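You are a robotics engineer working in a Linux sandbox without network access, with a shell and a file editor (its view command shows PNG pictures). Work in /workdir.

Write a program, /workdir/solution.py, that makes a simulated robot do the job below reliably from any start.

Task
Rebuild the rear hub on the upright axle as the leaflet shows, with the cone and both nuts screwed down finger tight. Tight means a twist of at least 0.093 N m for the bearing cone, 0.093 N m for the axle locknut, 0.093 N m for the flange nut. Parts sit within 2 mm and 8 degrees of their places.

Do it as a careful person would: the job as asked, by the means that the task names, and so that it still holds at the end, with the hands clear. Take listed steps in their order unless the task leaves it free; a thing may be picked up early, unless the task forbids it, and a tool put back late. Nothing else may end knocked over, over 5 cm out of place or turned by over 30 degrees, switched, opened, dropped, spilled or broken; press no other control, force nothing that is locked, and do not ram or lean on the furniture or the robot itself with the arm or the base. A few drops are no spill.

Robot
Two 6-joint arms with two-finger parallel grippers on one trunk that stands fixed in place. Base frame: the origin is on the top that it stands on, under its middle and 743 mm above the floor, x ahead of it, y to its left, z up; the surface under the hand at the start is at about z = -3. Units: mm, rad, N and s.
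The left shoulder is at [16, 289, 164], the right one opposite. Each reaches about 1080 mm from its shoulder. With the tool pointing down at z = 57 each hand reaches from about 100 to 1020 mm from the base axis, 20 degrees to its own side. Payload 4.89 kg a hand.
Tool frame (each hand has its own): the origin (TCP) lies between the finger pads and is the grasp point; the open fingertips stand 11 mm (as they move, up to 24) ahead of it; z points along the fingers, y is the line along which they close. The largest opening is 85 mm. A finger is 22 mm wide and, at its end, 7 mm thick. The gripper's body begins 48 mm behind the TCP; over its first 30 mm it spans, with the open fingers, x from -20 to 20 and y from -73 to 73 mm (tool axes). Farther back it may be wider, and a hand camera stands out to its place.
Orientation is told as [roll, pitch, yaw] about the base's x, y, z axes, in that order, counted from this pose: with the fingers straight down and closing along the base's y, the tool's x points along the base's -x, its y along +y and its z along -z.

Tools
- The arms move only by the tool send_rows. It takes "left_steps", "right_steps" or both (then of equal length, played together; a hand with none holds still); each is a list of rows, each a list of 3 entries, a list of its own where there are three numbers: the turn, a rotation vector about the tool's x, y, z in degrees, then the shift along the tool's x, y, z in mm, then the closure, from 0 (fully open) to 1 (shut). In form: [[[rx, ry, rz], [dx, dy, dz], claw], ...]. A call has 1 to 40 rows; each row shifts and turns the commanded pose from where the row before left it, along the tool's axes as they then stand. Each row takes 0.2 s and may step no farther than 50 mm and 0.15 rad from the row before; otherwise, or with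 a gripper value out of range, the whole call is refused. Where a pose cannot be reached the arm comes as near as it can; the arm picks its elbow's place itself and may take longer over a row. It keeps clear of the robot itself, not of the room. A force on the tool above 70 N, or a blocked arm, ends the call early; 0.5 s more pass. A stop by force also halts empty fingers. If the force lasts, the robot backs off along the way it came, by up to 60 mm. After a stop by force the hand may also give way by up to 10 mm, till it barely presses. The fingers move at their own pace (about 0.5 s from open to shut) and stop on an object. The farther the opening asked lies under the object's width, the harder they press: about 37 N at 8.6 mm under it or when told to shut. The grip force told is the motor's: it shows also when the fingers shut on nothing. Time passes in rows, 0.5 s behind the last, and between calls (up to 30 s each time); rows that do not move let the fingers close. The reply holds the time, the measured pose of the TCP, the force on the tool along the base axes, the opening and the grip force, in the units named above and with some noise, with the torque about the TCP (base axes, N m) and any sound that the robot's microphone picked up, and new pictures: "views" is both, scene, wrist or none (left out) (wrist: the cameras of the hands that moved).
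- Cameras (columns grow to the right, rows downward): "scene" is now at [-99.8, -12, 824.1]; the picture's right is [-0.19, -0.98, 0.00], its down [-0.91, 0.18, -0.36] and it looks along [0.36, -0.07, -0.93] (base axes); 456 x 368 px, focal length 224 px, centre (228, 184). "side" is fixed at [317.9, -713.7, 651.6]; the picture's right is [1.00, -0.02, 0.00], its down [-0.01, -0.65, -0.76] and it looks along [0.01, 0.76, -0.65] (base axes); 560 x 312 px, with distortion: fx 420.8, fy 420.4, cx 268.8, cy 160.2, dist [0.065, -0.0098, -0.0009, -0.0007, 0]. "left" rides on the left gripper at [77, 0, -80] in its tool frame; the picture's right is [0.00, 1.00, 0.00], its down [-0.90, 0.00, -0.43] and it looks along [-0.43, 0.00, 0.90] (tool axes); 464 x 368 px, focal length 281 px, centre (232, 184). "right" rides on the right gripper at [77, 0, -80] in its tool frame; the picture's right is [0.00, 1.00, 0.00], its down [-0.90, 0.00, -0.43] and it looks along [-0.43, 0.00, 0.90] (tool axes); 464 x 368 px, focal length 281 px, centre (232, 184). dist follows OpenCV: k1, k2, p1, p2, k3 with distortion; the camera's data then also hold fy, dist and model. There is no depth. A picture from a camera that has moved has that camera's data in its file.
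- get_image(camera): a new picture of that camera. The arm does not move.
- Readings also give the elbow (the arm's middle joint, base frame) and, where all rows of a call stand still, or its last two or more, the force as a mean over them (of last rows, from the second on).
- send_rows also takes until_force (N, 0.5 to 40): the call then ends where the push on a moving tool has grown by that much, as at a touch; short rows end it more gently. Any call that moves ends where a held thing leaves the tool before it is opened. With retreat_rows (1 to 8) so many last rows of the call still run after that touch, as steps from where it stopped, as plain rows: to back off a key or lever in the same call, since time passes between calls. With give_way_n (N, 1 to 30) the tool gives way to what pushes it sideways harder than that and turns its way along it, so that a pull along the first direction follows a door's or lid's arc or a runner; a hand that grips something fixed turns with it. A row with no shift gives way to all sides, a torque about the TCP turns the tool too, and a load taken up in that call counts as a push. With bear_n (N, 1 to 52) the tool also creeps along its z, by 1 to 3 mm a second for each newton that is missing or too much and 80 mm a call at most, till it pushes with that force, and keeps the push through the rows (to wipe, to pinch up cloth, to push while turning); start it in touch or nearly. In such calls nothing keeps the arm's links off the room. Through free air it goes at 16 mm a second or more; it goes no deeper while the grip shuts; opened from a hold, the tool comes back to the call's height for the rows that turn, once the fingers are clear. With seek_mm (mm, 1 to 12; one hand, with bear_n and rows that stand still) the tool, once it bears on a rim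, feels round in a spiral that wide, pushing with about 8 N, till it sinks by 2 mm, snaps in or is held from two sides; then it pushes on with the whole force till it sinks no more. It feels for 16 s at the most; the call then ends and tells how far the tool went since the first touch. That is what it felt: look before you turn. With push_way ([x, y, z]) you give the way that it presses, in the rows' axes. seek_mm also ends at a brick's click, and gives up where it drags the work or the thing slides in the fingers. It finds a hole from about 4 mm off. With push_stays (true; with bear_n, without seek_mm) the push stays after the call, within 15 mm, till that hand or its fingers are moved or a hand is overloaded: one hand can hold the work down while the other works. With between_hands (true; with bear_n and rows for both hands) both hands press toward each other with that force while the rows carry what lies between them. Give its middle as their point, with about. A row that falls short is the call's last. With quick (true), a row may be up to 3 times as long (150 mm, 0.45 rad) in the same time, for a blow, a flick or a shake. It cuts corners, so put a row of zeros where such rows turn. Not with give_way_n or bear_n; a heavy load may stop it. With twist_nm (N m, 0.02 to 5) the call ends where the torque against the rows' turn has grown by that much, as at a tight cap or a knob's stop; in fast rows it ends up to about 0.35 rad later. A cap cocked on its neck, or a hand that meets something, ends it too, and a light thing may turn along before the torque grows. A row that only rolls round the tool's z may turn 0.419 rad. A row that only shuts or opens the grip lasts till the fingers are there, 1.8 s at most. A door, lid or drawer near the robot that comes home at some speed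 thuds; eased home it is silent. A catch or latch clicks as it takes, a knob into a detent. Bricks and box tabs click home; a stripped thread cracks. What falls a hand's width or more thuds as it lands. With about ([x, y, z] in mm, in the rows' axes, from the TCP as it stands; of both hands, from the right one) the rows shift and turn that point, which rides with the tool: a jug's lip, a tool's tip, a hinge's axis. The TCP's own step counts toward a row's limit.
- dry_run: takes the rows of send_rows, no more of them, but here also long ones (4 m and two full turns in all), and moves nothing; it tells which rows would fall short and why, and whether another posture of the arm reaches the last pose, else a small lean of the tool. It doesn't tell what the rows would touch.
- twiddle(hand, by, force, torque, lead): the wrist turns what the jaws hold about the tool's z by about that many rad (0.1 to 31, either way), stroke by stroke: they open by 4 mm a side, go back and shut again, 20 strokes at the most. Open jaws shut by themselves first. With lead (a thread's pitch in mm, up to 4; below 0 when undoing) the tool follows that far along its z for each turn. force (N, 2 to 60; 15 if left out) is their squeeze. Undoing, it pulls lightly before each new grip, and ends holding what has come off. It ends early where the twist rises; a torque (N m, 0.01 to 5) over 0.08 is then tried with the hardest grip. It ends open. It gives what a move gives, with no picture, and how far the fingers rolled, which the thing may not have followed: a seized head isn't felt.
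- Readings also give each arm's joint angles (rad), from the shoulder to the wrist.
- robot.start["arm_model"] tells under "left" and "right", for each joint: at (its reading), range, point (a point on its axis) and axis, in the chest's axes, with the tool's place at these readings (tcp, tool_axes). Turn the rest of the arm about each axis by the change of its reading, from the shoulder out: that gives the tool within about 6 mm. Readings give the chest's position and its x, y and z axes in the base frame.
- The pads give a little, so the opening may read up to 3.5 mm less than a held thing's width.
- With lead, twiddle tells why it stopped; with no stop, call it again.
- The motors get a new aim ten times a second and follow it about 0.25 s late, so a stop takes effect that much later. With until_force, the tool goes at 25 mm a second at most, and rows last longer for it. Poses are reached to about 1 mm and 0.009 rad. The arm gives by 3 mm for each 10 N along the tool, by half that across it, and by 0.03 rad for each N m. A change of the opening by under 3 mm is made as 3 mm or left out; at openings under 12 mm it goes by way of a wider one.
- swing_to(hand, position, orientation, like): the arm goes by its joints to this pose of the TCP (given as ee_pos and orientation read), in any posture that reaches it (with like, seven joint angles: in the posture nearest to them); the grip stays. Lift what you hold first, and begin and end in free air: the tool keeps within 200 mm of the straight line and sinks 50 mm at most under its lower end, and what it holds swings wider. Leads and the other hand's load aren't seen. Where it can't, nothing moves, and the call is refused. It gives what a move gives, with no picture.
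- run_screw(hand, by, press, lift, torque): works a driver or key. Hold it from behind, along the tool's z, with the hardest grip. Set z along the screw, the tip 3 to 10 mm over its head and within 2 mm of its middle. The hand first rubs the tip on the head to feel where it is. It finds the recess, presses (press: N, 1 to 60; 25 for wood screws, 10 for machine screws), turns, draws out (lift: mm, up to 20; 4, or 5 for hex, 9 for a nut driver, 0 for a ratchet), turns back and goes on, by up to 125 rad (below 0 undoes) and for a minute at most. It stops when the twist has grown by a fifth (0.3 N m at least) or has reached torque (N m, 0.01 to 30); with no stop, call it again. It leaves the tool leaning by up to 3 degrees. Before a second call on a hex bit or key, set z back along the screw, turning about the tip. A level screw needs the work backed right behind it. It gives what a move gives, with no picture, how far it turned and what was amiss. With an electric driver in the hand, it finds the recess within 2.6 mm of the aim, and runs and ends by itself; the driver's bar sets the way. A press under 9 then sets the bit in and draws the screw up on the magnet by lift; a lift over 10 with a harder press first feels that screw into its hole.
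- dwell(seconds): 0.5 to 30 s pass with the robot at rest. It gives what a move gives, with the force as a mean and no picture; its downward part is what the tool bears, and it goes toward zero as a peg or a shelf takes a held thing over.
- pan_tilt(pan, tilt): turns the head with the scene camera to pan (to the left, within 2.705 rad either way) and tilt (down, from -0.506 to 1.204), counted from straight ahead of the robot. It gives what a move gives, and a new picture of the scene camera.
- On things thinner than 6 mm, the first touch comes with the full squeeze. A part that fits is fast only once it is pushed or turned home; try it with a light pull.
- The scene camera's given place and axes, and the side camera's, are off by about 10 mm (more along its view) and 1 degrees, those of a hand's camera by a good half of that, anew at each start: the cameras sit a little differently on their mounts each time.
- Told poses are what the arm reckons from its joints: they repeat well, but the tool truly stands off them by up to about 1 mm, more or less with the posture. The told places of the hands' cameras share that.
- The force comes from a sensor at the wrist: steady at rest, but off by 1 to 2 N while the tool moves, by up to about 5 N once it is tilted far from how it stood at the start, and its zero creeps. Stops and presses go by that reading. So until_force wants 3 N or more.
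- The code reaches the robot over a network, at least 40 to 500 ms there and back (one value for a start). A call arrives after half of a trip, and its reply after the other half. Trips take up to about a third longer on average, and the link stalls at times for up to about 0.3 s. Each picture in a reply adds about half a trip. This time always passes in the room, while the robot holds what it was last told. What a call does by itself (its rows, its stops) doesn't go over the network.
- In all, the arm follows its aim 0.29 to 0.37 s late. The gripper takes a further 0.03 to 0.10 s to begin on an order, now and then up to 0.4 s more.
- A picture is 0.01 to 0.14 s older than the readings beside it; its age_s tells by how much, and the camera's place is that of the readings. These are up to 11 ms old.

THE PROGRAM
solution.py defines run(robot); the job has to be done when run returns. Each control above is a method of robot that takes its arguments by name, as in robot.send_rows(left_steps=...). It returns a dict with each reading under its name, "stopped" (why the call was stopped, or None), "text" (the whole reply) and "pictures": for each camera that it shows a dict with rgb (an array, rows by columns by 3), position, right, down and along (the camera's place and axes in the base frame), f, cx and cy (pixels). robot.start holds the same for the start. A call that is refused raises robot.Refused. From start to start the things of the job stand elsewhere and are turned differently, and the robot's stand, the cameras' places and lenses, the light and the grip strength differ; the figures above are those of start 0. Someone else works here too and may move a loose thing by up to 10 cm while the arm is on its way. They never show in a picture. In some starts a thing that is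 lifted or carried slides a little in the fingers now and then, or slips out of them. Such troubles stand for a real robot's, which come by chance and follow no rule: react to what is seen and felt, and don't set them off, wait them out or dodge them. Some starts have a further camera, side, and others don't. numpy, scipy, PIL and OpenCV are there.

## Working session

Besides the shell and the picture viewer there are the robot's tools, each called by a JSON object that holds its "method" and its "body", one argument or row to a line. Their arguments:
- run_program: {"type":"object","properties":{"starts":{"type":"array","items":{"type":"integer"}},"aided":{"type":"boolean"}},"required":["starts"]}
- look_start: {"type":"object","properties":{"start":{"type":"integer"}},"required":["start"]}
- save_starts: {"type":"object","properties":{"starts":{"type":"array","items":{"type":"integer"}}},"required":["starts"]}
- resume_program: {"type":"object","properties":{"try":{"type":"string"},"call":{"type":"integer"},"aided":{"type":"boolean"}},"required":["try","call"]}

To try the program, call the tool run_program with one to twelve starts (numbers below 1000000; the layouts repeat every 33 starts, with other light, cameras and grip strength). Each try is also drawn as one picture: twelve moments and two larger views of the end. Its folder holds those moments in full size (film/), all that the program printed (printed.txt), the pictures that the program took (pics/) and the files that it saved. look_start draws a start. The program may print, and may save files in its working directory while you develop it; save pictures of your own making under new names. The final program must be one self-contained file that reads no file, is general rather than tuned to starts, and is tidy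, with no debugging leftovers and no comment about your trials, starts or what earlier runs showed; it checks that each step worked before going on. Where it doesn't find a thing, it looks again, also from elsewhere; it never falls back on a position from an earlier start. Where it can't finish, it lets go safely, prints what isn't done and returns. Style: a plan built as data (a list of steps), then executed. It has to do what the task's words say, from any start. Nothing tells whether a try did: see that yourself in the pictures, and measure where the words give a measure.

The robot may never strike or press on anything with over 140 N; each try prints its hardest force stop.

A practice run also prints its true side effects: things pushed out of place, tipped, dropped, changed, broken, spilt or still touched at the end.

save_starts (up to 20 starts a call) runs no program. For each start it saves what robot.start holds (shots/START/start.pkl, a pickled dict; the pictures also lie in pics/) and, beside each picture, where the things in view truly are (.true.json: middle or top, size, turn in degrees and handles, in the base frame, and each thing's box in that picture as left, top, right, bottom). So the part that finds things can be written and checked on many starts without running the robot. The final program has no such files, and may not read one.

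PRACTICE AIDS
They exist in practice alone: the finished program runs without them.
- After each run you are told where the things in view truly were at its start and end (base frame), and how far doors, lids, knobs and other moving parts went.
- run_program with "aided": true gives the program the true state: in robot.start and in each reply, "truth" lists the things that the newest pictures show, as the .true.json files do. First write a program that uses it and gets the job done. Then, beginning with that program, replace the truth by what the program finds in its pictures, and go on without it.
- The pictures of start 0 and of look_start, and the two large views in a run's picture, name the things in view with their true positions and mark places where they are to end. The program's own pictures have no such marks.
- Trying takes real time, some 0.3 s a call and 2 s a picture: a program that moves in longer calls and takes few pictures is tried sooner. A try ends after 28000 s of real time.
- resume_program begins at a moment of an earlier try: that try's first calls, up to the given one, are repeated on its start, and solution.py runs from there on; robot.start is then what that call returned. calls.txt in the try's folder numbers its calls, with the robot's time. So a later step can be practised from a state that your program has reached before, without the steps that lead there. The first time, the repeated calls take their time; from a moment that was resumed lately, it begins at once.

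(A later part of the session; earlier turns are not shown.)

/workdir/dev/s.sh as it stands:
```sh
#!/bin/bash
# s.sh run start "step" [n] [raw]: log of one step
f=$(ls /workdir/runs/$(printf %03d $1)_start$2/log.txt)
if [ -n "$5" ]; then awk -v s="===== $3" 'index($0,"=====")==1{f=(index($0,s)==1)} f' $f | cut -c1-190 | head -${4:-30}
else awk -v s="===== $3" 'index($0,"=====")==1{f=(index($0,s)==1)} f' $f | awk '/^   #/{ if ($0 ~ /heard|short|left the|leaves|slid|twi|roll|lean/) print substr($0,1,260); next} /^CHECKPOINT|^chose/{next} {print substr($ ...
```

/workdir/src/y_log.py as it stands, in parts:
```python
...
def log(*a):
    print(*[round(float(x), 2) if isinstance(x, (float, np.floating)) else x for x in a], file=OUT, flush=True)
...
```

{"method": "run_program", "body": {
  "starts": [103,104,105,106,108,109,111,116,117,118,119,120],
  "aided": true
}}

```text
start 103: the program ran to its end; ended at 1958 s after 665 calls; force stops 0; side effects: none; picture: runs/030_start103/film.png
truly, at the start (base frame, mm): hub shell middle [350.0, 349.0, 44.0], turned 159.0 degrees; freehub body middle [207.0, 163.0, 13.0], turned -105.0 degrees; wide shim middle [281.0, 358.0, 13.0], turned -91.0 degrees; ball cage middle [280.0, 286.0, 15.0], turned -91.0 degrees; dust seal middle [278.0, 220.0, 15.0], turned -91.0 degrees; ball cage middle [388.0, -80.0, 15.0], turned -91.0 degrees; dust seal middle [386.0, -216.0, 15.0], turned -91.0 degrees; axle spacer middle [328.0, -79.0, 16.0], turned -91.0 degrees; thin washer middle [327.0, -147.0, 13.0], turned -91.0 degrees; thin washer middle [326.0, -215.0, 13.0], turned -91.0 degrees; serrated washer middle [267.0, -146.0, 13.0], turned -91.0 degrees; bearing cone middle [190.0, -95.0, 4.0],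 turned -164.0 degrees; axle locknut middle [268.0, -78.0, 15.0], turned -91.0 degrees; flange nut middle [266.0, -214.0, 18.0], turned -91.0 degrees; hub leaflet middle [570.0, 73.0, 128.0], turned -82.0 degrees; shell board middle [330.0, 286.0, 5.0], turned -91.0 degrees
truly, at the end (base frame, mm): hub shell middle [318.0, 67.0, 82.0], turned 157.0 degrees; freehub body middle [318.0, 68.0, 132.0], turned -167.0 degrees; wide shim middle [319.0, 67.0, 113.0], turned -130.0 degrees; ball cage middle [318.0, 67.0, 49.0], turned -124.0 degrees; dust seal middle [318.0, 66.0, 40.0], turned -105.0 degrees; ball cage middle [318.0, 67.0, 145.0], turned -106.0 degrees; dust seal middle [319.0, 66.0, 153.0], turned -92.0 degrees; axle spacer middle [318.0, 66.0, 166.0], turned -93.0 degrees; thin washer middle [318.0, 66.0, 171.0], turned -95.0 degrees; thin washer middle [318.0, 66.0, 172.0], turned -97.0 degrees; serrated washer middle [318.0, 66.0, 180.0], turned -91.0 degrees; bearing cone middle [318.0, 67.0, 153.0], turned 171.0 degrees; axle locknut middle [318.0, 67.0, 176.0], turned -82.0 degrees; flange nut middle [318.0, 67.0, 187.0], turned -132.0 degrees; axle stand middle [318.0, 67.0, 96.0], turned -90.0 degrees; hub leaflet middle [570.0, 73.0, 128.0], turned -82.0 degrees
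The hub is rebuilt; the cone and both nuts are tight.

start 104: the program ran to its end; ended at 1825 s after 549 calls; force stops 0; side effects: none; picture: runs/030_start104/film.png
truly, at the start (base frame, mm): hub shell middle [397.0, 200.0, 48.0], turned -101.0 degrees; freehub body middle [163.0, 106.0, 17.0], turned 68.0 degrees; wide shim middle [305.0, 228.0, 17.0], turned -101.0 degrees; ball cage middle [291.0, 157.0, 19.0], turned -101.0 degrees; dust seal middle [279.0, 93.0, 18.0], turned -101.0 degrees; ball cage middle [336.0, -203.0, 19.0], turned -99.0 degrees; dust seal middle [315.0, -337.0, 18.0], turned -99.0 degrees; axle spacer middle [277.0, -193.0, 20.0], turned -99.0 degrees; thin washer middle [266.0, -260.0, 17.0], turned -99.0 degrees; thin washer middle [256.0, -328.0, 17.0], turned -99.0 degrees; serrated washer middle [207.0, -251.0, 17.0], turned -99.0 degrees; bearing cone middle [160.0, -133.0, 8.0], turned 121.0 degrees; axle locknut middle [218.0, -184.0, 19.0], turned -99.0 degrees; flange nut middle [197.0, -318.0, 21.0], turned -99.0 degrees; hub leaflet middle [565.0, -63.0, 132.0], turned -97.0 degrees; shell board middle [341.0, 150.0, 9.0], turned -101.0 degrees
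truly, at the end (base frame, mm): hub shell middle [298.0, -60.0, 86.0], turned -125.0 degrees; freehub body middle [297.0, -61.0, 136.0], turned 55.0 degrees; wide shim middle [297.0, -60.0, 117.0], turned -116.0 degrees; ball cage middle [297.0, -60.0, 53.0], turned -110.0 degrees; dust seal middle [297.0, -60.0, 43.0], turned -165.0 degrees; ball cage middle [297.0, -60.0, 148.0], turned -122.0 degrees; dust seal middle [297.0, -60.0, 157.0], turned -106.0 degrees; axle spacer middle [297.0, -61.0, 170.0], turned -106.0 degrees; thin washer middle [297.0, -61.0, 175.0], turned -107.0 degrees; thin washer middle [297.0, -60.0, 176.0], turned -94.0 degrees; serrated washer middle [297.0, -60.0, 184.0], turned -105.0 degrees; bearing cone middle [297.0, -60.0, 157.0], turned 100.0 degrees; axle locknut middle [297.0, -60.0, 180.0], turned -143.0 degrees; flange nut middle [297.0, -60.0, 191.0], turned -77.0 degrees; shell board middle [341.0, 150.0, 9.0], turned -101.0 degrees; axle stand middle [297.0, -60.0, 100.0], turned -100.0 degrees
The hub is rebuilt; the cone and both nuts are tight.

start 105: the program ran to its end; ended at 1719 s after 551 calls; force stops 0; side effects: none; picture: runs/030_start105/film.png
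truly, at the start (base frame, mm): hub shell middle [330.0, 239.0, 46.0], turned -88.0 degrees; freehub body middle [169.0, 161.0, 15.0], turned 138.0 degrees; wide shim middle [235.0, 246.0, 15.0], turned -88.0 degrees; ball cage middle [237.0, 174.0, 17.0], turned -88.0 degrees; dust seal middle [239.0, 108.0, 17.0], turned -88.0 degrees; ball cage middle [358.0, -161.0, 17.0], turned -89.0 degrees; dust seal middle [360.0, -297.0, 17.0], turned -89.0 degrees; axle spacer middle [298.0, -162.0, 18.0], turned -89.0 degrees; thin washer middle [299.0, -230.0, 15.0], turned -89.0 degrees; thin washer middle [300.0, -298.0, 15.0], turned -89.0 degrees; serrated washer middle [239.0, -231.0, 15.0], turned -89.0 degrees; bearing cone middle [175.0, -213.0, 6.0], turned -165.0 degrees; axle locknut middle [238.0, -163.0, 17.0], turned -89.0 degrees; flange nut middle [240.0, -299.0, 20.0], turned -89.0 degrees; club jersey middle [418.0, -519.0, 33.0], its own corners (two of the hem, then the upper outer ends) [[338.0, -517.0, -1.0], [413.0, -496.0, -1.0], [438.0, -617.0, -2.0], [355.0, -448.0, 0.0]], the middle of its top edge [512.0, -568.0, -1.0], 17% lying open; hub leaflet middle [554.0, -26.0, 130.0], turned -87.0 degrees
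truly, at the end (base frame, mm): hub shell middle [289.0, -33.0, 84.0], turned -123.0 degrees; freehub body middle [289.0, -33.0, 134.0], turned 113.0 degrees; wide shim middle [289.0, -33.0, 115.0], turned -114.0 degrees; ball cage middle [289.0, -33.0, 51.0], turned -103.0 degrees; dust seal middle [289.0, -32.0, 42.0], turned 180.0 degrees; ball cage middle [289.0, -33.0, 146.0], turned -121.0 degrees; dust seal middle [289.0, -33.0, 155.0], turned -105.0 degrees; axle spacer middle [289.0, -32.0, 168.0], turned -109.0 degrees; thin washer middle [288.0, -33.0, 173.0], turned -112.0 degrees; serrated washer middle [289.0, -33.0, 182.0], turned -93.0 degrees; bearing cone middle [289.0, -33.0, 155.0], turned 111.0 degrees; axle locknut middle [289.0, -33.0, 178.0], turned -169.0 degrees; flange nut middle [289.0, -33.0, 189.0], turned -162.0 degrees; shell board middle [287.0, 177.0, 7.0], turned -88.0 degrees; hub leaflet middle [554.0, -26.0, 130.0], turned -87.0 degrees; axle stand middle [289.0, -33.0, 98.0], turned -88.0 degrees
The hub is rebuilt; the cone and both nuts are tight.

start 106: the program ran to its end; ended at 6155 s after 2086 calls; force stops 0; side effects: none; picture: runs/030_start106/film.png
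truly, at the start (base frame, mm): hub shell middle [390.0, 308.0, 47.0], turned 40.0 degrees; freehub body middle [415.0, 132.0, 25.0], turned -175.0 degrees; wide shim middle [309.0, 306.0, 16.0], turned -97.0 degrees; ball cage middle [300.0, 234.0, 18.0], turned -97.0 degrees; dust seal middle [292.0, 169.0, 17.0], turned -97.0 degrees; ball cage middle [354.0, -118.0, 18.0], turned -98.0 degrees; dust seal middle [334.0, -253.0, 17.0], turned -98.0 degrees; axle spacer middle [295.0, -110.0, 19.0], turned -98.0 degrees; thin washer middle [285.0, -177.0, 15.0], turned -98.0 degrees; thin washer middle [275.0, -244.0, 15.0], turned -98.0 degrees; serrated washer middle [226.0, -169.0, 16.0], turned -103.0 degrees; bearing cone middle [224.0, -167.0, 26.0], turned -149.0 degrees; axle locknut middle [235.0, -101.0, 18.0], turned -98.0 degrees; flange nut middle [216.0, -236.0, 20.0], turned -98.0 degrees; hub leaflet middle [558.0, -9.0, 130.0], turned -102.0 degrees; nut board middle [285.0, -177.0, 8.0], turned -98.0 degrees
truly, at the end (base frame, mm): hub shell middle [319.0, 23.0, 85.0], turned -14.0 degrees; freehub body middle [319.0, 23.0, 135.0], turned -177.0 degrees; wide shim middle [318.0, 23.0, 116.0], turned -105.0 degrees; ball cage middle [319.0, 22.0, 52.0], turned 33.0 degrees; dust seal middle [319.0, 23.0, 42.0], turned -120.0 degrees; ball cage middle [319.0, 22.0, 147.0], turned -160.0 degrees; dust seal middle [334.0, -253.0, 17.0], turned -98.0 degrees; axle spacer middle [295.0, -110.0, 19.0], turned -98.0 degrees; thin washer middle [285.0, -177.0, 15.0], turned -98.0 degrees; thin washer middle [275.0, -244.0, 15.0], turned -98.0 degrees; serrated washer middle [226.0, -169.0, 16.0], turned -103.0 degrees; bearing cone middle [224.0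, -167.0, 26.0], turned -149.0 degrees; axle locknut middle [235.0, -101.0, 18.0], turned -98.0 degrees; flange nut middle [216.0, -236.0, 20.0], turned -98.0 degrees; shell board middle [350.0, 230.0, 8.0], turned -97.0 degrees; axle stand middle [319.0, 22.0, 98.0], turned -97.0 degrees
Stopped (bearing cone: the left hand cannot get there). Not done: bearing cone, upper dust seal, axle spacer, first thin washer, second thin washer, axle locknut, serrated washer, flange nut

start 108: the program ran to its end; ended at 2014 s after 603 calls; force stops 0; side effects: none; picture: runs/030_start108/film.png
truly, at the start (base frame, mm): hub shell middle [420.0, 279.0, 40.0], turned -95.0 degrees; freehub body middle [525.0, 261.0, 9.0], turned -176.0 degrees; wide shim middle [326.0, 297.0, 9.0], turned -95.0 degrees; ball cage middle [320.0, 226.0, 11.0], turned -95.0 degrees; dust seal middle [314.0, 160.0, 10.0], turned -95.0 degrees; ball cage middle [374.0, -107.0, 11.0], turned -90.0 degrees; dust seal middle [373.0, -243.0, 10.0], turned -90.0 degrees; axle spacer middle [314.0, -107.0, 12.0], turned -90.0 degrees; thin washer middle [314.0, -175.0, 9.0], turned -90.0 degrees; thin washer middle [313.0, -243.0, 9.0], turned -90.0 degrees; serrated washer middle [254.0, -175.0, 9.0], turned -90.0 degrees; bearing cone middle [214.0, -118.0, 0.0], turned -76.0 degrees; axle locknut middle [254.0, -107.0, 11.0], turned -90.0 degrees; flange nut middle [253.0, -243.0, 13.0], turned -90.0 degrees; hub leaflet middle [598.0, -46.0, 123.0], turned -95.0 degrees; nut board middle [314.0, -175.0, 1.0], turned -90.0 degrees
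truly, at the end (base frame, mm): hub shell middle [338.0, 24.0, 78.0], turned -130.0 degrees; freehub body middle [338.0, 24.0, 128.0], turned -171.0 degrees; wide shim middle [338.0, 24.0, 109.0], turned -102.0 degrees; ball cage middle [337.0, 25.0, 45.0], turned -126.0 degrees; dust seal middle [337.0, 25.0, 35.0], turned -122.0 degrees; ball cage middle [338.0, 24.0, 140.0], turned -109.0 degrees; dust seal middle [337.0, 24.0, 148.0], turned -91.0 degrees; axle spacer middle [338.0, 24.0, 162.0], turned -92.0 degrees; thin washer middle [337.0, 24.0, 167.0], turned -93.0 degrees; serrated washer middle [338.0, 25.0, 176.0], turned -92.0 degrees; bearing cone middle [337.0, 24.0, 149.0], turned -111.0 degrees; flange nut middle [337.0, 24.0, 183.0], turned -132.0 degrees; shell board middle [370.0, 223.0, 1.0], turned -95.0 degrees; axle stand middle [337.0, 24.0, 91.0], turned -97.0 degrees
The hub is rebuilt; the cone and both nuts are tight.

start 109: the program ran to its end; ended at 1987 s after 617 calls; force stops 0; side effects: none; picture: runs/030_start109/film.png
truly, at the start (base frame, mm): hub shell middle [361.0, 242.0, 42.0], turned -86.0 degrees; freehub body middle [170.0, 62.0, 11.0], turned 69.0 degrees; wide shim middle [265.0, 246.0, 11.0], turned -86.0 degrees; ball cage middle [270.0, 174.0, 13.0], turned -86.0 degrees; dust seal middle [275.0, 108.0, 13.0], turned -86.0 degrees; ball cage middle [375.0, -168.0, 13.0], turned -87.0 degrees; dust seal middle [381.0, -304.0, 13.0], turned -87.0 degrees; axle spacer middle [315.0, -171.0, 14.0], turned -87.0 degrees; thin washer middle [318.0, -239.0, 11.0], turned -87.0 degrees; thin washer middle [321.0, -307.0, 11.0], turned -87.0 degrees; serrated washer middle [258.0,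 -242.0, 11.0], turned -87.0 degrees; bearing cone middle [192.0, -271.0, 2.0], turned 6.0 degrees; axle locknut middle [255.0, -174.0, 13.0], turned -87.0 degrees; flange nut middle [261.0, -310.0, 16.0], turned -87.0 degrees; hub leaflet middle [554.0, -61.0, 126.0], turned -89.0 degrees; club jersey middle [426.0, -535.0, 28.0], its own corners (two of the hem, then the upper outer ends) [[345.0, -531.0, -5.0], [421.0, -513.0, -6.0], [442.0, -634.0, -6.0], [365.0, -463.0, -4.0]], the middle of its top edge [518.0, -588.0, -5.0], 17% lying open
truly, at the end (base frame, mm): hub shell middle [311.0, -46.0, 80.0], turned -89.0 degrees; freehub body middle [311.0, -46.0, 130.0], turned 64.0 degrees; wide shim middle [311.0, -46.0, 111.0], turned -100.0 degrees; ball cage middle [311.0, -46.0, 47.0], turned -116.0 degrees; dust seal middle [311.0, -46.0, 38.0], turned -166.0 degrees; ball cage middle [310.0, -46.0, 142.0], turned 92.0 degrees; dust seal middle [311.0, -47.0, 151.0], turned -90.0 degrees; axle spacer middle [310.0, -46.0, 164.0], turned -73.0 degrees; thin washer middle [310.0, -46.0, 169.0], turned -91.0 degrees; thin washer middle [311.0, -46.0, 170.0], turned -92.0 degrees; serrated washer middle [310.0, -46.0, 178.0], turned -90.0 degrees; bearing cone middle [310.0, -46.0, 151.0], turned -15.0 degrees; axle locknut middle [310.0, -46.0, 174.0], turned -81.0 degrees; flange nut middle [310.0, -46.0, 185.0], turned -75.0 degrees; shell board middle [320.0, 179.0, 3.0], turned -86.0 degrees; axle stand middle [310.0, -46.0, 94.0], turned -90.0 degrees
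The hub is rebuilt; the cone and both nuts are tight.

start 111: the program ran to its end; ended at 1952 s after 655 calls; force stops 0; side effects: none; picture: runs/030_start111/film.png
truly, at the start (base frame, mm): hub shell middle [337.0, 321.0, 39.0], turned -83.0 degrees; freehub body middle [215.0, 95.0, 8.0], turned 88.0 degrees; wide shim middle [242.0, 320.0, 8.0], turned -83.0 degrees; ball cage middle [251.0, 248.0, 11.0], turned -83.0 degrees; dust seal middle [259.0, 183.0, 10.0], turned -83.0 degrees; ball cage middle [396.0, -86.0, 11.0], turned -84.0 degrees; dust seal middle [409.0, -221.0, 10.0], turned -84.0 degrees; axle spacer middle [336.0, -92.0, 11.0], turned -84.0 degrees; thin washer middle [343.0, -160.0, 8.0], turned -84.0 degrees; thin washer middle [350.0, -227.0, 8.0], turned -84.0 degrees; serrated washer middle [283.0, -166.0, 9.0], turned -84.0 degrees; bearing cone middle [241.0, -188.0, -1.0], turned 156.0 degrees; axle locknut middle [276.0, -98.0, 10.0], turned -84.0 degrees; flange nut middle [290.0, -233.0, 13.0], turned -84.0 degrees; hub leaflet middle [608.0, 34.0, 123.0], turned -81.0 degrees; club jersey middle [493.0, -425.0, 26.0], its own corners (two of the hem, then the upper outer ends) [[413.0, -431.0, -8.0], [486.0, -403.0, -8.0], [522.0, -521.0, -9.0], [425.0, -360.0, -7.0]], the middle of its top edge [591.0, -466.0, -8.0], 17% lying open
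truly, at the end (base frame, mm): hub shell middle [321.0, 47.0, 78.0], turned -79.0 degrees; freehub body middle [321.0, 47.0, 127.0], turned 79.0 degrees; wide shim middle [322.0, 48.0, 109.0], turned -120.0 degrees; dust seal middle [321.0, 47.0, 35.0], turned -120.0 degrees; ball cage middle [321.0, 47.0, 140.0], turned -96.0 degrees; dust seal middle [320.0, 47.0, 148.0], turned -92.0 degrees; axle spacer middle [321.0, 47.0, 161.0], turned -92.0 degrees; thin washer middle [321.0, 47.0, 168.0], turned -96.0 degrees; serrated washer middle [321.0, 47.0, 176.0], turned -91.0 degrees; bearing cone middle [321.0, 47.0, 149.0], turned 139.0 degrees; flange nut middle [321.0, 47.0, 182.0], turned -75.0 degrees; axle stand middle [321.0, 47.0, 91.0], turned -83.0 degrees; shell board middle [300.0, 256.0, 0.0], turned -83.0 degrees; hub leaflet middle [608.0, 34.0, 123.0], turned -81.0 degrees
The hub is rebuilt; the cone and both nuts are tight.

start 116: the program ran to its end; ended at 1838 s after 540 calls; force stops 0; side effects: none; picture: runs/030_start116/film.png
truly, at the start (base frame, mm): hub shell middle [352.0, 273.0, 39.0], turned -85.0 degrees; freehub body middle [327.0, 97.0, 13.0], turned 178.0 degrees; wide shim middle [257.0, 275.0, 8.0], turned -85.0 degrees; ball cage middle [263.0, 204.0, 10.0], turned -85.0 degrees; dust seal middle [269.0, 138.0, 10.0], turned -85.0 degrees; ball cage middle [349.0, -135.0, 10.0], turned -82.0 degrees; dust seal middle [369.0, -270.0, 10.0], turned -82.0 degrees; axle spacer middle [289.0, -144.0, 11.0], turned -82.0 degrees; thin washer middle [299.0, -211.0, 8.0], turned -82.0 degrees; thin washer middle [309.0, -278.0, 8.0], turned -82.0 degrees; serrated washer middle [240.0, -220.0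, 8.0], turned -82.0 degrees; bearing cone middle [200.0, -241.0, -1.0], turned -86.0 degrees; axle locknut middle [230.0, -153.0, 10.0], turned -82.0 degrees; flange nut middle [250.0, -287.0, 13.0], turned -82.0 degrees; hub leaflet middle [541.0, -20.0, 123.0], turned -84.0 degrees; club jersey middle [481.0, -478.0, 26.0], its own corners (two of the hem, then the upper outer ends) [[400.0, -481.0, -8.0], [474.0, -456.0, -8.0], [506.0, -575.0, -9.0], [414.0, -411.0, -7.0]], the middle of its top edge [577.0, -523.0, -8.0], 17% lying open
truly, at the end (base frame, mm): hub shell middle [325.0, 0.0, 77.0], turned -90.0 degrees; freehub body middle [325.0, 0.0, 127.0], turned -123.0 degrees; wide shim middle [325.0, 1.0, 108.0], turned -100.0 degrees; ball cage middle [326.0, 0.0, 44.0], turned -97.0 degrees; dust seal middle [326.0, 0.0, 35.0], turned -58.0 degrees; ball cage middle [325.0, 0.0, 140.0], turned -83.0 degrees; dust seal middle [326.0, 0.0, 148.0], turned -76.0 degrees; axle spacer middle [326.0, 0.0, 161.0], turned -78.0 degrees; thin washer middle [326.0, 0.0, 166.0], turned -80.0 degrees; thin washer middle [326.0, 1.0, 167.0], turned -82.0 degrees; serrated washer middle [326.0, 0.0, 175.0], turned -76.0 degrees; bearing cone middle [325.0, 0.0, 148.0], turned -90.0 degrees; axle locknut middle [325.0, 0.0, 171.0], turned -83.0 degrees; flange nut middle [325.0, 0.0, 182.0], turned -79.0 degrees; shell board middle [312.0, 210.0, 0.0], turned -85.0 degrees; axle stand middle [325.0, 0.0, 91.0], turned -85.0 degrees
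The hub is rebuilt; the cone and both nuts are tight.

start 117: the program ran to its end; ended at 1636 s after 538 calls; force stops 0; side effects: none; picture: runs/030_start117/film.png
truly, at the start (base frame, mm): hub shell middle [302.0, 393.0, 41.0], turned -84.0 degrees; freehub body middle [176.0, 40.0, 10.0], turned -109.0 degrees; wide shim middle [207.0, 393.0, 10.0], turned -84.0 degrees; ball cage middle [215.0, 321.0, 12.0], turned -84.0 degrees; dust seal middle [222.0, 256.0, 12.0], turned -84.0 degrees; ball cage middle [360.0, -31.0, 12.0], turned -91.0 degrees; dust seal middle [356.0, -167.0, 12.0], turned -91.0 degrees; axle spacer middle [300.0, -29.0, 13.0], turned -91.0 degrees; thin washer middle [298.0, -97.0, 10.0], turned -91.0 degrees; thin washer middle [296.0, -165.0, 10.0], turned -91.0 degrees; serrated washer middle [238.0, -96.0, 10.0], turned -91.0 degrees; bearing cone middle [442.0, -108.0, 1.0], turned -136.0 degrees; axle locknut middle [240.0, -28.0, 12.0], turned -91.0 degrees; flange nut middle [236.0, -164.0, 15.0], turned -91.0 degrees; hub leaflet middle [532.0, 152.0, 125.0], turned -82.0 degrees; nut board middle [298.0, -97.0, 2.0], turned -91.0 degrees
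truly, at the end (base frame, mm): hub shell middle [282.0, 119.0, 79.0], turned -94.0 degrees; freehub body middle [282.0, 119.0, 129.0], turned -95.0 degrees; wide shim middle [282.0, 119.0, 110.0], turned 115.0 degrees; ball cage middle [282.0, 120.0, 46.0], turned -147.0 degrees; dust seal middle [282.0, 120.0, 37.0], turned 164.0 degrees; ball cage middle [282.0, 119.0, 141.0], turned -96.0 degrees; dust seal middle [282.0, 120.0, 150.0], turned -92.0 degrees; axle spacer middle [282.0, 119.0, 163.0], turned -94.0 degrees; thin washer middle [281.0, 119.0, 168.0], turned -95.0 degrees; thin washer middle [282.0, 119.0, 169.0], turned -98.0 degrees; serrated washer middle [282.0, 119.0, 177.0], turned -91.0 degrees; bearing cone middle [282.0, 120.0, 150.0], turned -154.0 degrees; axle locknut middle [282.0, 120.0, 173.0], turned -143.0 degrees; flange nut middle [282.0, 120.0, 184.0], turned -135.0 degrees; hub leaflet middle [532.0, 152.0, 125.0], turned -82.0 degrees; axle stand middle [282.0, 120.0, 93.0], turned -84.0 degrees
The hub is rebuilt; the cone and both nuts are tight.

start 118: the program ran to its end; ended at 1745 s after 547 calls; force stops 0; side effects: none; picture: runs/030_start118/film.png
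truly, at the start (base frame, mm): hub shell middle [369.0, 334.0, 41.0], turned -94.0 degrees; freehub body middle [321.0, 189.0, 19.0], turned -121.0 degrees; wide shim middle [275.0, 350.0, 10.0], turned -94.0 degrees; ball cage middle [270.0, 278.0, 12.0], turned -94.0 degrees; dust seal middle [266.0, 212.0, 11.0], turned -94.0 degrees; ball cage middle [339.0, -68.0, 12.0], turned -88.0 degrees; dust seal middle [344.0, -204.0, 11.0], turned -88.0 degrees; axle spacer middle [279.0, -70.0, 13.0], turned -88.0 degrees; thin washer middle [281.0, -138.0, 10.0], turned -88.0 degrees; thin washer middle [284.0, -206.0, 10.0], turned -88.0 degrees; serrated washer middle [221.0, -141.0, 10.0], turned -88.0 degrees; bearing cone middle [150.0, -170.0, 1.0], turned 114.0 degrees; axle locknut middle [219.0, -73.0, 12.0], turned -88.0 degrees; flange nut middle [224.0, -209.0, 14.0], turned -88.0 degrees; hub leaflet middle [577.0, 39.0, 124.0], turned -99.0 degrees; nut board middle [281.0, -138.0, 2.0], turned -88.0 degrees
truly, at the end (base frame, mm): hub shell middle [302.0, 74.0, 79.0], turned 165.0 degrees; freehub body middle [301.0, 74.0, 129.0], turned -154.0 degrees; wide shim middle [302.0, 74.0, 110.0], turned -123.0 degrees; ball cage middle [302.0, 74.0, 46.0], turned -152.0 degrees; dust seal middle [302.0, 74.0, 36.0], turned -135.0 degrees; ball cage middle [301.0, 74.0, 141.0], turned -96.0 degrees; dust seal middle [302.0, 73.0, 149.0], turned -93.0 degrees; axle spacer middle [301.0, 74.0, 163.0], turned -94.0 degrees; serrated washer middle [302.0, 74.0, 177.0], turned -93.0 degrees; bearing cone middle [301.0, 74.0, 150.0], turned 102.0 degrees; axle locknut middle [301.0, 74.0, 173.0], turned -83.0 degrees; flange nut middle [301.0, 74.0, 184.0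], turned -78.0 degrees; axle stand middle [301.0, 74.0, 92.0], turned -93.0 degrees; hub leaflet middle [577.0, 39.0, 124.0], turned -99.0 degrees; shell board middle [320.0, 277.0, 2.0], turned -94.0 degrees
The hub is rebuilt; the cone and both nuts are tight.

start 119: the program ran to its end; ended at 1965 s after 611 calls; force stops 0; side effects: none; picture: runs/030_start119/film.png
truly, at the start (base frame, mm): hub shell middle [358.0, 189.0, 49.0], turned -86.0 degrees; freehub body middle [349.0, 41.0, 27.0], turned 23.0 degrees; wide shim middle [262.0, 192.0, 18.0], turned -86.0 degrees; ball cage middle [267.0, 120.0, 20.0], turned -86.0 degrees; dust seal middle [272.0, 54.0, 20.0], turned -86.0 degrees; ball cage middle [384.0, -215.0, 20.0], turned -88.0 degrees; dust seal middle [388.0, -351.0, 20.0], turned -88.0 degrees; axle spacer middle [324.0, -217.0, 21.0], turned -88.0 degrees; thin washer middle [326.0, -285.0, 18.0], turned -88.0 degrees; thin washer middle [328.0, -353.0, 18.0], turned -88.0 degrees; serrated washer middle [266.0, -286.0, 18.0], turned -88.0 degrees; bearing cone middle [220.0, -286.0, 9.0], turned -4.0 degrees; axle locknut middle [264.0, -218.0, 20.0], turned -88.0 degrees; flange nut middle [268.0, -354.0, 23.0], turned -88.0 degrees; club jersey middle [443.0, -561.0, 35.0], its own corners (two of the hem, then the upper outer ends) [[362.0, -559.0, 2.0], [438.0, -539.0, 1.0], [462.0, -659.0, 1.0], [380.0, -490.0, 3.0]], the middle of its top edge [536.0, -611.0, 2.0], 17% lying open; hub leaflet middle [591.0, -30.0, 133.0], turned -85.0 degrees
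truly, at the end (base frame, mm): hub shell middle [315.0, -74.0, 87.0], turned -110.0 degrees; freehub body middle [315.0, -74.0, 137.0], turned 12.0 degrees; wide shim middle [314.0, -74.0, 118.0], turned -95.0 degrees; ball cage middle [315.0, -74.0, 54.0], turned -107.0 degrees; dust seal middle [315.0, -75.0, 45.0], turned -165.0 degrees; ball cage middle [315.0, -75.0, 149.0], turned -98.0 degrees; dust seal middle [314.0, -75.0, 158.0], turned -92.0 degrees; axle spacer middle [315.0, -74.0, 171.0], turned -93.0 degrees; thin washer middle [315.0, -74.0, 176.0], turned -95.0 degrees; serrated washer middle [315.0, -75.0, 185.0], turned -91.0 degrees; bearing cone middle [315.0, -75.0, 158.0], turned -7.0 degrees; axle locknut middle [315.0, -75.0, 181.0], turned -83.0 degrees; flange nut middle [315.0, -75.0, 192.0], turned -76.0 degrees; shell board middle [317.0, 126.0, 10.0], turned -86.0 degrees; axle stand middle [315.0, -75.0, 101.0], turned -88.0 degrees; hub leaflet middle [591.0, -30.0, 133.0], turned -85.0 degrees
The hub is rebuilt; the cone and both nuts are tight.

start 120: the program ran to its end; ended at 1608 s after 532 calls; force stops 0; side effects: none; picture: runs/030_start120/film.png
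truly, at the start (base frame, mm): hub shell middle [377.0, 192.0, 44.0], turned -97.0 degrees; freehub body middle [156.0, 12.0, 13.0], turned -101.0 degrees; wide shim middle [284.0, 213.0, 13.0], turned -97.0 degrees; ball cage middle [275.0, 142.0, 15.0], turned -97.0 degrees; dust seal middle [267.0, 76.0, 15.0], turned -97.0 degrees; ball cage middle [338.0, -218.0, 15.0], turned -98.0 degrees; dust seal middle [320.0, -353.0, 15.0], turned -98.0 degrees; axle spacer middle [278.0, -210.0, 16.0], turned -98.0 degrees; thin washer middle [269.0, -277.0, 13.0], turned -98.0 degrees; thin washer middle [260.0, -345.0, 13.0], turned -98.0 degrees; serrated washer middle [210.0, -269.0, 13.0], turned -98.0 degrees; bearing cone middle [192.0, -113.0, 4.0], turned -24.0 degrees; axle locknut middle [219.0, -202.0, 15.0], turned -98.0 degrees; flange nut middle [201.0, -337.0, 18.0], turned -98.0 degrees; hub leaflet middle [542.0, -106.0, 128.0], turned -91.0 degrees; club jersey middle [349.0, -570.0, 31.0], its own corners (two of the hem, then the upper outer ends) [[270.0, -556.0, -3.0], [348.0, -547.0, -3.0], [354.0, -670.0, -4.0], [298.0, -490.0, -2.0]], the middle of its top edge [435.0, -633.0, -3.0], 17% lying open
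truly, at the end (base frame, mm): hub shell middle [295.0, -70.0, 82.0], turned -170.0 degrees; freehub body middle [295.0, -70.0, 132.0], turned -59.0 degrees; wide shim middle [295.0, -70.0, 113.0], turned -127.0 degrees; ball cage middle [295.0, -70.0, 49.0], turned -153.0 degrees; dust seal middle [295.0, -69.0, 40.0], turned -135.0 degrees; ball cage middle [295.0, -70.0, 145.0], turned -117.0 degrees; dust seal middle [296.0, -71.0, 153.0], turned -106.0 degrees; axle spacer middle [295.0, -70.0, 166.0], turned -106.0 degrees; thin washer middle [295.0, -70.0, 171.0], turned -106.0 degrees; thin washer middle [295.0, -70.0, 172.0], turned -110.0 degrees; serrated washer middle [295.0, -70.0, 180.0], turned -106.0 degrees; bearing cone middle [295.0, -70.0, 153.0], turned -43.0 degrees; axle locknut middle [295.0, -70.0, 176.0], turned -143.0 degrees; flange nut middle [295.0, -70.0, 187.0], turned -77.0 degrees; shell board middle [325.0, 138.0, 5.0], turned -97.0 degrees; axle stand middle [295.0, -70.0, 96.0], turned -97.0 degrees
The hub is rebuilt; the cone and both nuts are tight.
```

```bash
cd /workdir; grep sighted runs/030_start106/log.txt; dev/s.sh 30 106 bearing 24; cat > dev/tr.sh <<'E'
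#!/bin/bash
# troubles per run
for d in /workdir/runs/$(printf %03d $1)_start*; do echo "--- $(basename $d)"; awk '/^=====/{s=$0} /^TROUBLE|^guess|^blocked|^touched|heard|^none/{ if(s!=""){print s; s=""}; print "   " substr($0,1,130)}' $d/log.txt | head -${2:-14}; done
E
chmod +x dev/tr.sh; dev/tr.sh 30
```

```text
sighted hub shell [388.54 304.4   53.9 ] 0.0
sighted freehub body [416.94 132.    23.75] 0.0
sighted bearing cone [ 294.54 -109.53   14.4 ] 180.0
===== bearing cone
axlecheck [-0.01 -0.17  0.  ] 0.5
recognised [ 295.89 -110.73   17.13] 162.15 0.43 [0.6874144890748183] TRUE off [-71.9 -56.3   8.9] tilt 0
guess [343.74  -3.51  23.7 ] 90.0 0.31
recognised [341.04   2.92  29.68] 117.57 0.2 [] TRUE off [-117.  -169.9   -3.7] tilt 0
guess [286.    35.73   6.7 ] 90.0 0.3
recognised [292.23  35.    21.73] 111.71 0.25 [] TRUE off [ -68.2 -202.     4.3] tilt 0
guess [341.02  46.49   6.7 ] 90.0 0.28
recognised [343.73  48.18  27.14] 103.08 0.32 [] TRUE off [-119.7 -215.2   -1.1] tilt 0
guess [321.74 132.98  15.7 ] 90.0 0.27
recognised [316.53 129.28  18.18] 64.76 0.21 [] TRUE off [ -92.5 -296.3    7.8] tilt 0
guess [352.75  18.    11.2 ] 90.0 0.26
recognised [348.01  13.56  16.86] 78.22 0.29 [] TRUE off [-124.  -180.6    9.1] tilt 0
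guess [ 235.15 -101.01   15.99] 18.0 0.63
recognised [ 235.23 -101.39   13.17] 2.39 0.51 [0.7172220784931952] TRUE off [-11.2 -65.6  12.8] tilt 0
guess [ 294.54 -109.53   14.4 ] 180.0 0.61
recognised [ 295.24 -109.69   15.13] 174.39 0.45 [0.6738938210426039] TRUE off [-71.2 -57.3  10.9] tilt 0
guess [ 362.   -591.74    6.7 ] 90.0 0.54
recognised [ 367.48 -585.95   10.65] 65.68 0.24 [] TRUE off [-143.5  419.    15.3] tilt 0
guess [ 692.49 -238.     23.7 ] 90.0 0.47
none [inf inf inf inf inf inf inf inf inf inf]
none [inf inf inf inf inf inf inf inf inf inf]
guess [ 446.49 -206.75   23.7 ] 90.0 0.44
recognised [ 447.52 -210.89    6.42] 77.24 0.23 [] TRUE off [-223.5   43.9   19.6] tilt 0
--- 030_start103
===== freehub body
   TROUBLE the right hand did not get to its place: stopped in row 5 (right hand): the held thing left the tool; the commanded pose i
===== bearing cone
   guess [297.51  97.02   6.7 ] 18.0 0.31
   guess [334.75  93.02  15.4 ] 90.0 0.3
   guess [341.51  46.49   6.4 ] 90.0 0.27
   guess [299.51  35.02  15.4 ] 90.0 0.26
   guess [264.75  77.25   6.4 ] 90.0 0.24
   guess [ 386.53 -216.      9.6 ] 180.0 0.7
   guess [269.01 -77.85  14.1 ] 0.0 0.67
   guess [190.   -94.49   5.1 ] 0.0 0.73
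===== axle locknut
   blocked [-0.26 -0.18 -0.92]
--- 030_start104
===== second thin washer
   blocked [-0.35 -0.52 -1.54]
===== flange nut
   blocked [-0.01  0.06 -1.43]
--- 030_start105
===== freehub body
   guess [130.   217.47  14.83] 0.0 0.81
--- 030_start106
===== lower ball cage
      # 83 r 267.6 [300.4 151.8 243.7] F [ 0.3  0.6 -0.5] Tz -0.03 o 18.0 0.0 heard: thud stopped in row 11 (right hand): the held th
   TROUBLE the right hand did not get to its place: stopped in row 11 (right hand): the held thing left the tool; the commanded pose 
   guess [252.   216.68   6.42] 18.0 0.53
===== upper ball cage
      # 262 l 753.0 [345.8 -84.5 243.6] F [-0.2  0.4  0.3] Tz 0.0 o 17.1 0.1 heard: thud stopped in row 10 (left hand): the held thin
   TROUBLE the left hand did not get to its place: stopped in row 10 (left hand): the held thing left the tool; the commanded pose is
===== bearing cone
   guess [343.74  -3.51  23.7 ] 90.0 0.31
   guess [286.    35.73   6.7 ] 90.0 0.3
   guess [341.02  46.49   6.7 ] 90.0 0.28
   guess [321.74 132.98  15.7 ] 90.0 0.27
   guess [352.75  18.    11.2 ] 90.0 0.26
   guess [ 235.15 -101.01   15.99] 18.0 0.63
--- 030_start108
===== bearing cone
   TROUBLE it did not come tight
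===== serrated washer
   blocked [ 0.68  0.21 -1.07]
--- 030_start109
===== upper ball cage
      # 204 l 624.1 [ 375.  -168.5  233.3] F [-0.4  0.  -0.4] Tz 0.0 o 18.0 0.1 heard: thud stopped in row 7 (left hand): the held th
   TROUBLE the left hand did not get to its place: stopped in row 7 (left hand): the held thing left the tool; the commanded pose is 
   guess [ 380.   -187.35    6.8 ] 18.0 0.56
--- 030_start111
===== bearing cone
   guess [335.02  71.02  17.57] 90.0 0.3
   guess [-32.27 -50.     0.57] 90.0 0.28
   none [inf inf inf inf inf inf inf inf inf inf]
   none [inf inf inf inf inf inf inf inf inf inf]
   guess [347.25  28.98  17.57] 90.0 0.25
   guess [286.    40.27  17.57] 90.0 0.24
   guess [310.98  11.02  17.57] 90.0 0.23
   guess [ 408.22 -221.4     3.77] 180.0 0.68
   guess [275.31 -97.99   9.86] 18.0 0.63
   guess [ 240.75 -185.74    0.86] 18.0 0.66
   TROUBLE it has moved
   guess [ 217.25 -133.25   -0.73] 0.0 0.71
--- 030_start116
===== serrated washer
   blocked [ 0.11 -0.47 -0.48]
--- 030_start117
===== first thin washer
   blocked [ 0.44 -0.44 -0.73]
--- 030_start118
--- 030_start119
===== bearing cone
   guess [ 339.74 -105.25   18.67] 90.0 0.34
   guess [293.02  17.02  26.67] 90.0 0.34
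   guess [330.    20.    26.67] 90.0 0.33
   guess [336.   -46.49  18.67] 90.0 0.29
   guess [300.98 -42.98  26.67] 90.0 0.24
   guess [ 322.67 -216.16   17.37] 180.0 0.65
   guess [ 262.7  -217.9    18.96] 18.0 0.62
   guess [ 325.25 -274.98   18.96] 18.0 0.59
   guess [ 218.75 -276.98   17.37] 0.0 0.57
--- 030_start120
```

```bash
cd /workdir; dev/s.sh 30 108 bearing 40; grep -h "^twists" runs/030*/log.txt | cut -c1-150; grep -h "^axlecheck" runs/030*/log.txt | tr -d '[]' | awk '{d=sqrt($2*$2+$3*$3); if(d>0.7||$5<0.4)print}' | head -20;  grep -h "^seen" runs/030*/log.txt | cut -c1-80 | head -70 | awk 'NR%3==0'
```

```text
===== bearing cone
axlecheck [-0.02  0.23  0.  ] 0.43
recognised [ 214.34 -117.63    0.25] 0.49 0.56 [] TRUE off [-0.3 -0.4 -0.2] tilt 0
still there [-0.13  0.07  0.  ] 0.59
grasped 16.4 15.5
inhand 84 TRUE off [-0.5  0.2 -0.3] tilt 0 0
entered [ 0.09  0.07 -4.74]
down [0.23 0.21 4.76] [-0.1  0.   0.5]
felt 4.48 [ 0.2  0.  -0.2] 12.8
   # 247 l 766.9 [337.4  24.5 173.5] F [ 0.2  0.5 -1. ] Tz -0.02 o 25.6 0.1 fingers rolled: 16.005 strokes: 6
felt 1.98 [0.4 0.5 0.3] 12.8
   # 255 l 860.3 [337.2  24.2 173.4] F [ 0.3  0.  -0.9] Tz -0.02 o 25.6 0.0 fingers rolled: 15.307 strokes: 9
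felt 0.68 [-0.2  0.2  0.5] 12.8
   # 262 l 921.2 [337.4  24.4 174.5] F [ 0.7 -0.1 -0.5] Tz -0.01 o 25.6 0.0 fingers rolled: 10.559 strokes: 5
felt 0.38 [0.2 1.  0.2] 12.8
twists [ 0.09  0.02  0.03  0.01  0.02  0.06  0.1   0.06  0.05  0.03  0.02  0.04  0.11  0.07  0.02  0.   -0.01  0.05  0.08  0.07  0.05 -0.01] 0.01 21.8
TROUBLE it did not come tight
felt 0.38 [0.6 0.5 0.7] 12.8
   # 303 l 1061.3 [337.7  24.6 174.3] F [ 0.8  0.8 -0.6] Tz -0.02 o 25.6 0.0 fingers rolled: 8.674 strokes: 4
felt 0.58 [0.8 0.8 0.6] 12.8
twists [0.12 0.11 0.1  0.08 0.04 0.02 0.11 0.12 0.1  0.08 0.04 0.   0.07 0.13 0.12 0.09 0.07 0.03 0.09 0.14 0.13 0.08] -0.01 21.3
   T bearing cone [ -0.22  -0.13 157.37] 0 -109.0 [148.37 166.37]
twists [0.05 0.06 0.05 0.08 0.13 0.11 0.08 0.06 0.01 0.05 0.08 0.12 0.09 0.09 0.02 0.   0.09 0.1  0.12 0.08 0.07 0.02] 0.01 25.0
twists [ 0.07  0.04  0.01 -0.05 -0.12  0.04  0.12  0.19  0.22] 0.03 24.8
twists [ 0.03  0.02 -0.01 -0.06 -0.09  0.19  0.3 ] 0.03 25.3
twists [0.13 0.11 0.16 0.13 0.12 0.12 0.14 0.07 0.05 0.12 0.19 0.12 0.1  0.14 0.06 0.05 0.1  0.2 ] 0.02 40.8
twists [-0.03 -0.09 -0.17  0.17  0.15  0.2 ] 0.02 40.8
twists [-0.07 -0.15  0.08  0.2   0.25] 0.02 40.6
twists [0.08 0.1  0.15 0.18 0.11 0.19] 0.01 42.3
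twists [ 0.1   0.11  0.09  0.02 -0.07 -0.09  0.12  0.15  0.15  0.17  0.19] 0.02 41.8
twists [0.17 0.29] 0.02 41.9
twists [ 0.09  0.02  0.03  0.01  0.02  0.06  0.1   0.06  0.05  0.03  0.02  0.04  0.11  0.07  0.02  0.   -0.01  0.05  0.08  0.07  0.05 -0.01] 0.01 21.8
twists [0.12 0.11 0.1  0.08 0.04 0.02 0.11 0.12 0.1  0.08 0.04 0.   0.07 0.13 0.12 0.09 0.07 0.03 0.09 0.14 0.13 0.08] -0.01 21.3
twists [ 0.06  0.01 -0.02 -0.06 -0.14  0.13  0.2   0.12  0.19] -0.01 22.1
twists [ 0.    0.   -0.05 -0.07 -0.01  0.25  0.23] 0.01 22.5
twists [0.07 0.13 0.14 0.12 0.17 0.15 0.11 0.04 0.13 0.17 0.11 0.14 0.15 0.09 0.05 0.12 0.21 0.14 0.19] 0.01 39.1
twists [ 0.02 -0.07 -0.12  0.02  0.22  0.21] 0.01 39.8
twists [-0.06 -0.11 -0.02  0.21  0.23] 0.01 39.5
twists [0.2  0.11 0.08 0.03 0.12 0.21] 0.0 32.8
twists [ 0.08  0.05  0.01 -0.06 -0.1   0.07  0.22  0.18] 0.02 32.9
twists [ 0.03 -0.03 -0.05 -0.08 -0.04  0.23  0.29] 0.02 32.9
twists [0.16 0.2  0.23] 0.04 42.6
twists [ 0.1   0.04 -0.04 -0.12  0.1   0.24  0.27] 0.05 42.5
twists [ 0.07 -0.01 -0.11 -0.05  0.16  0.23  0.26] 0.06 42.7
twists [0.14 0.1  0.12 0.09 0.18 0.28] 0.01 39.9
twists [0.16 0.2  0.18] 0.01 40.9
twists [ 0.14  0.12  0.05 -0.01 -0.1  -0.06  0.18  0.22] 0.01 40.8
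twists [0.2  0.21] -0.01 39.1
twists [ 0.09  0.04 -0.01 -0.07 -0.16  0.15  0.25  0.24] 0.0 39.2
twists [ 0.08  0.01 -0.04 -0.1   0.03  0.17  0.31  0.33] 0.01 38.9
twists [0.2  0.16 0.25] -0.01 39.4
twists [ 0.01 -0.07 -0.1   0.17  0.16  0.28] -0.01 39.5
twists [-0.03 -0.13  0.07  0.25  0.34] -0.01 40.1
twists [0.09 0.12 0.16 0.15 0.08 0.05 0.05 0.09 0.16 0.11 0.1  0.13 0.04 0.   0.09 0.21 0.23] 0.01 38.5
twists [ 0.   -0.05 -0.2   0.14  0.25  0.22] 0.0 38.5
twists [-0.07 -0.12  0.02  0.23  0.22] 0.03 38.9
axlecheck -0.84 -0.92  0.   0.54
seen [ 0.37 -0.22 -0.31] 0.54 change [4.61 4.22] 49 42
seen [ 0.65 -0.38 -0.37] 0.53 change [1.23 2.47] 30 24
seen [ 0.71 -0.42  0.5 ] 0.63 change [6.22 5.56] 58 52
seen [ 0.26  0.34 -1.01] 0.6 change [3.54 3.55] 39 33
seen [ 0.24 -0.32  0.96] 0.39 change [1.8  2.35] 86 80
seen [ 0.2   0.31 -0.74] 0.61 change [3.69 3.54] 59 41
seen [ 0.12  0.29 -1.52] 0.43 change [0.27 0.17] 95 89
seen [-0.32  0.14 -0.66] 0.54 change [4.08 3.59] 39 33
seen [ 0.61 -0.05  0.49] 0.38 change [2.08 2.23] 75 69
seen [ 0.59 -0.28  0.09] 0.63 change [5.18 4.96] 49 42
seen [ 0.36 -0.11  0.46] 0.4 change [2.26 2.62] 95 77
seen [ 0.56  0.6  -0.27] 0.52 change [4.39 4.54] 49 42
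seen [0.21 0.19 1.89] 0.56 change [2.92 3.21] 30 24
seen [-0.12  0.12  1.24] 0.67 change [6.13 6.68] 58 52
seen [-0.76  0.2  -1.11] 0.53 change [3.53 4.08] 39 33
seen [0.08 0.39 3.71] 0.35 change [1.75 2.38] 75 69
seen [ 0.12 -0.05  0.16] 0.61 change [5.04 5.08] 49 42
seen [ 0.41  0.28 -0.32] 0.56 change [2.12 2.09] 30 24
seen [-0.57  0.46  0.33] 0.65 change [6.15 6.31] 58 52
seen [-0.3   0.39 -0.84] 0.56 change [4.15 3.5 ] 39 33
seen [-0.3  -0.06  0.4 ] 0.48 change [2.26 2.27] 75 69
```

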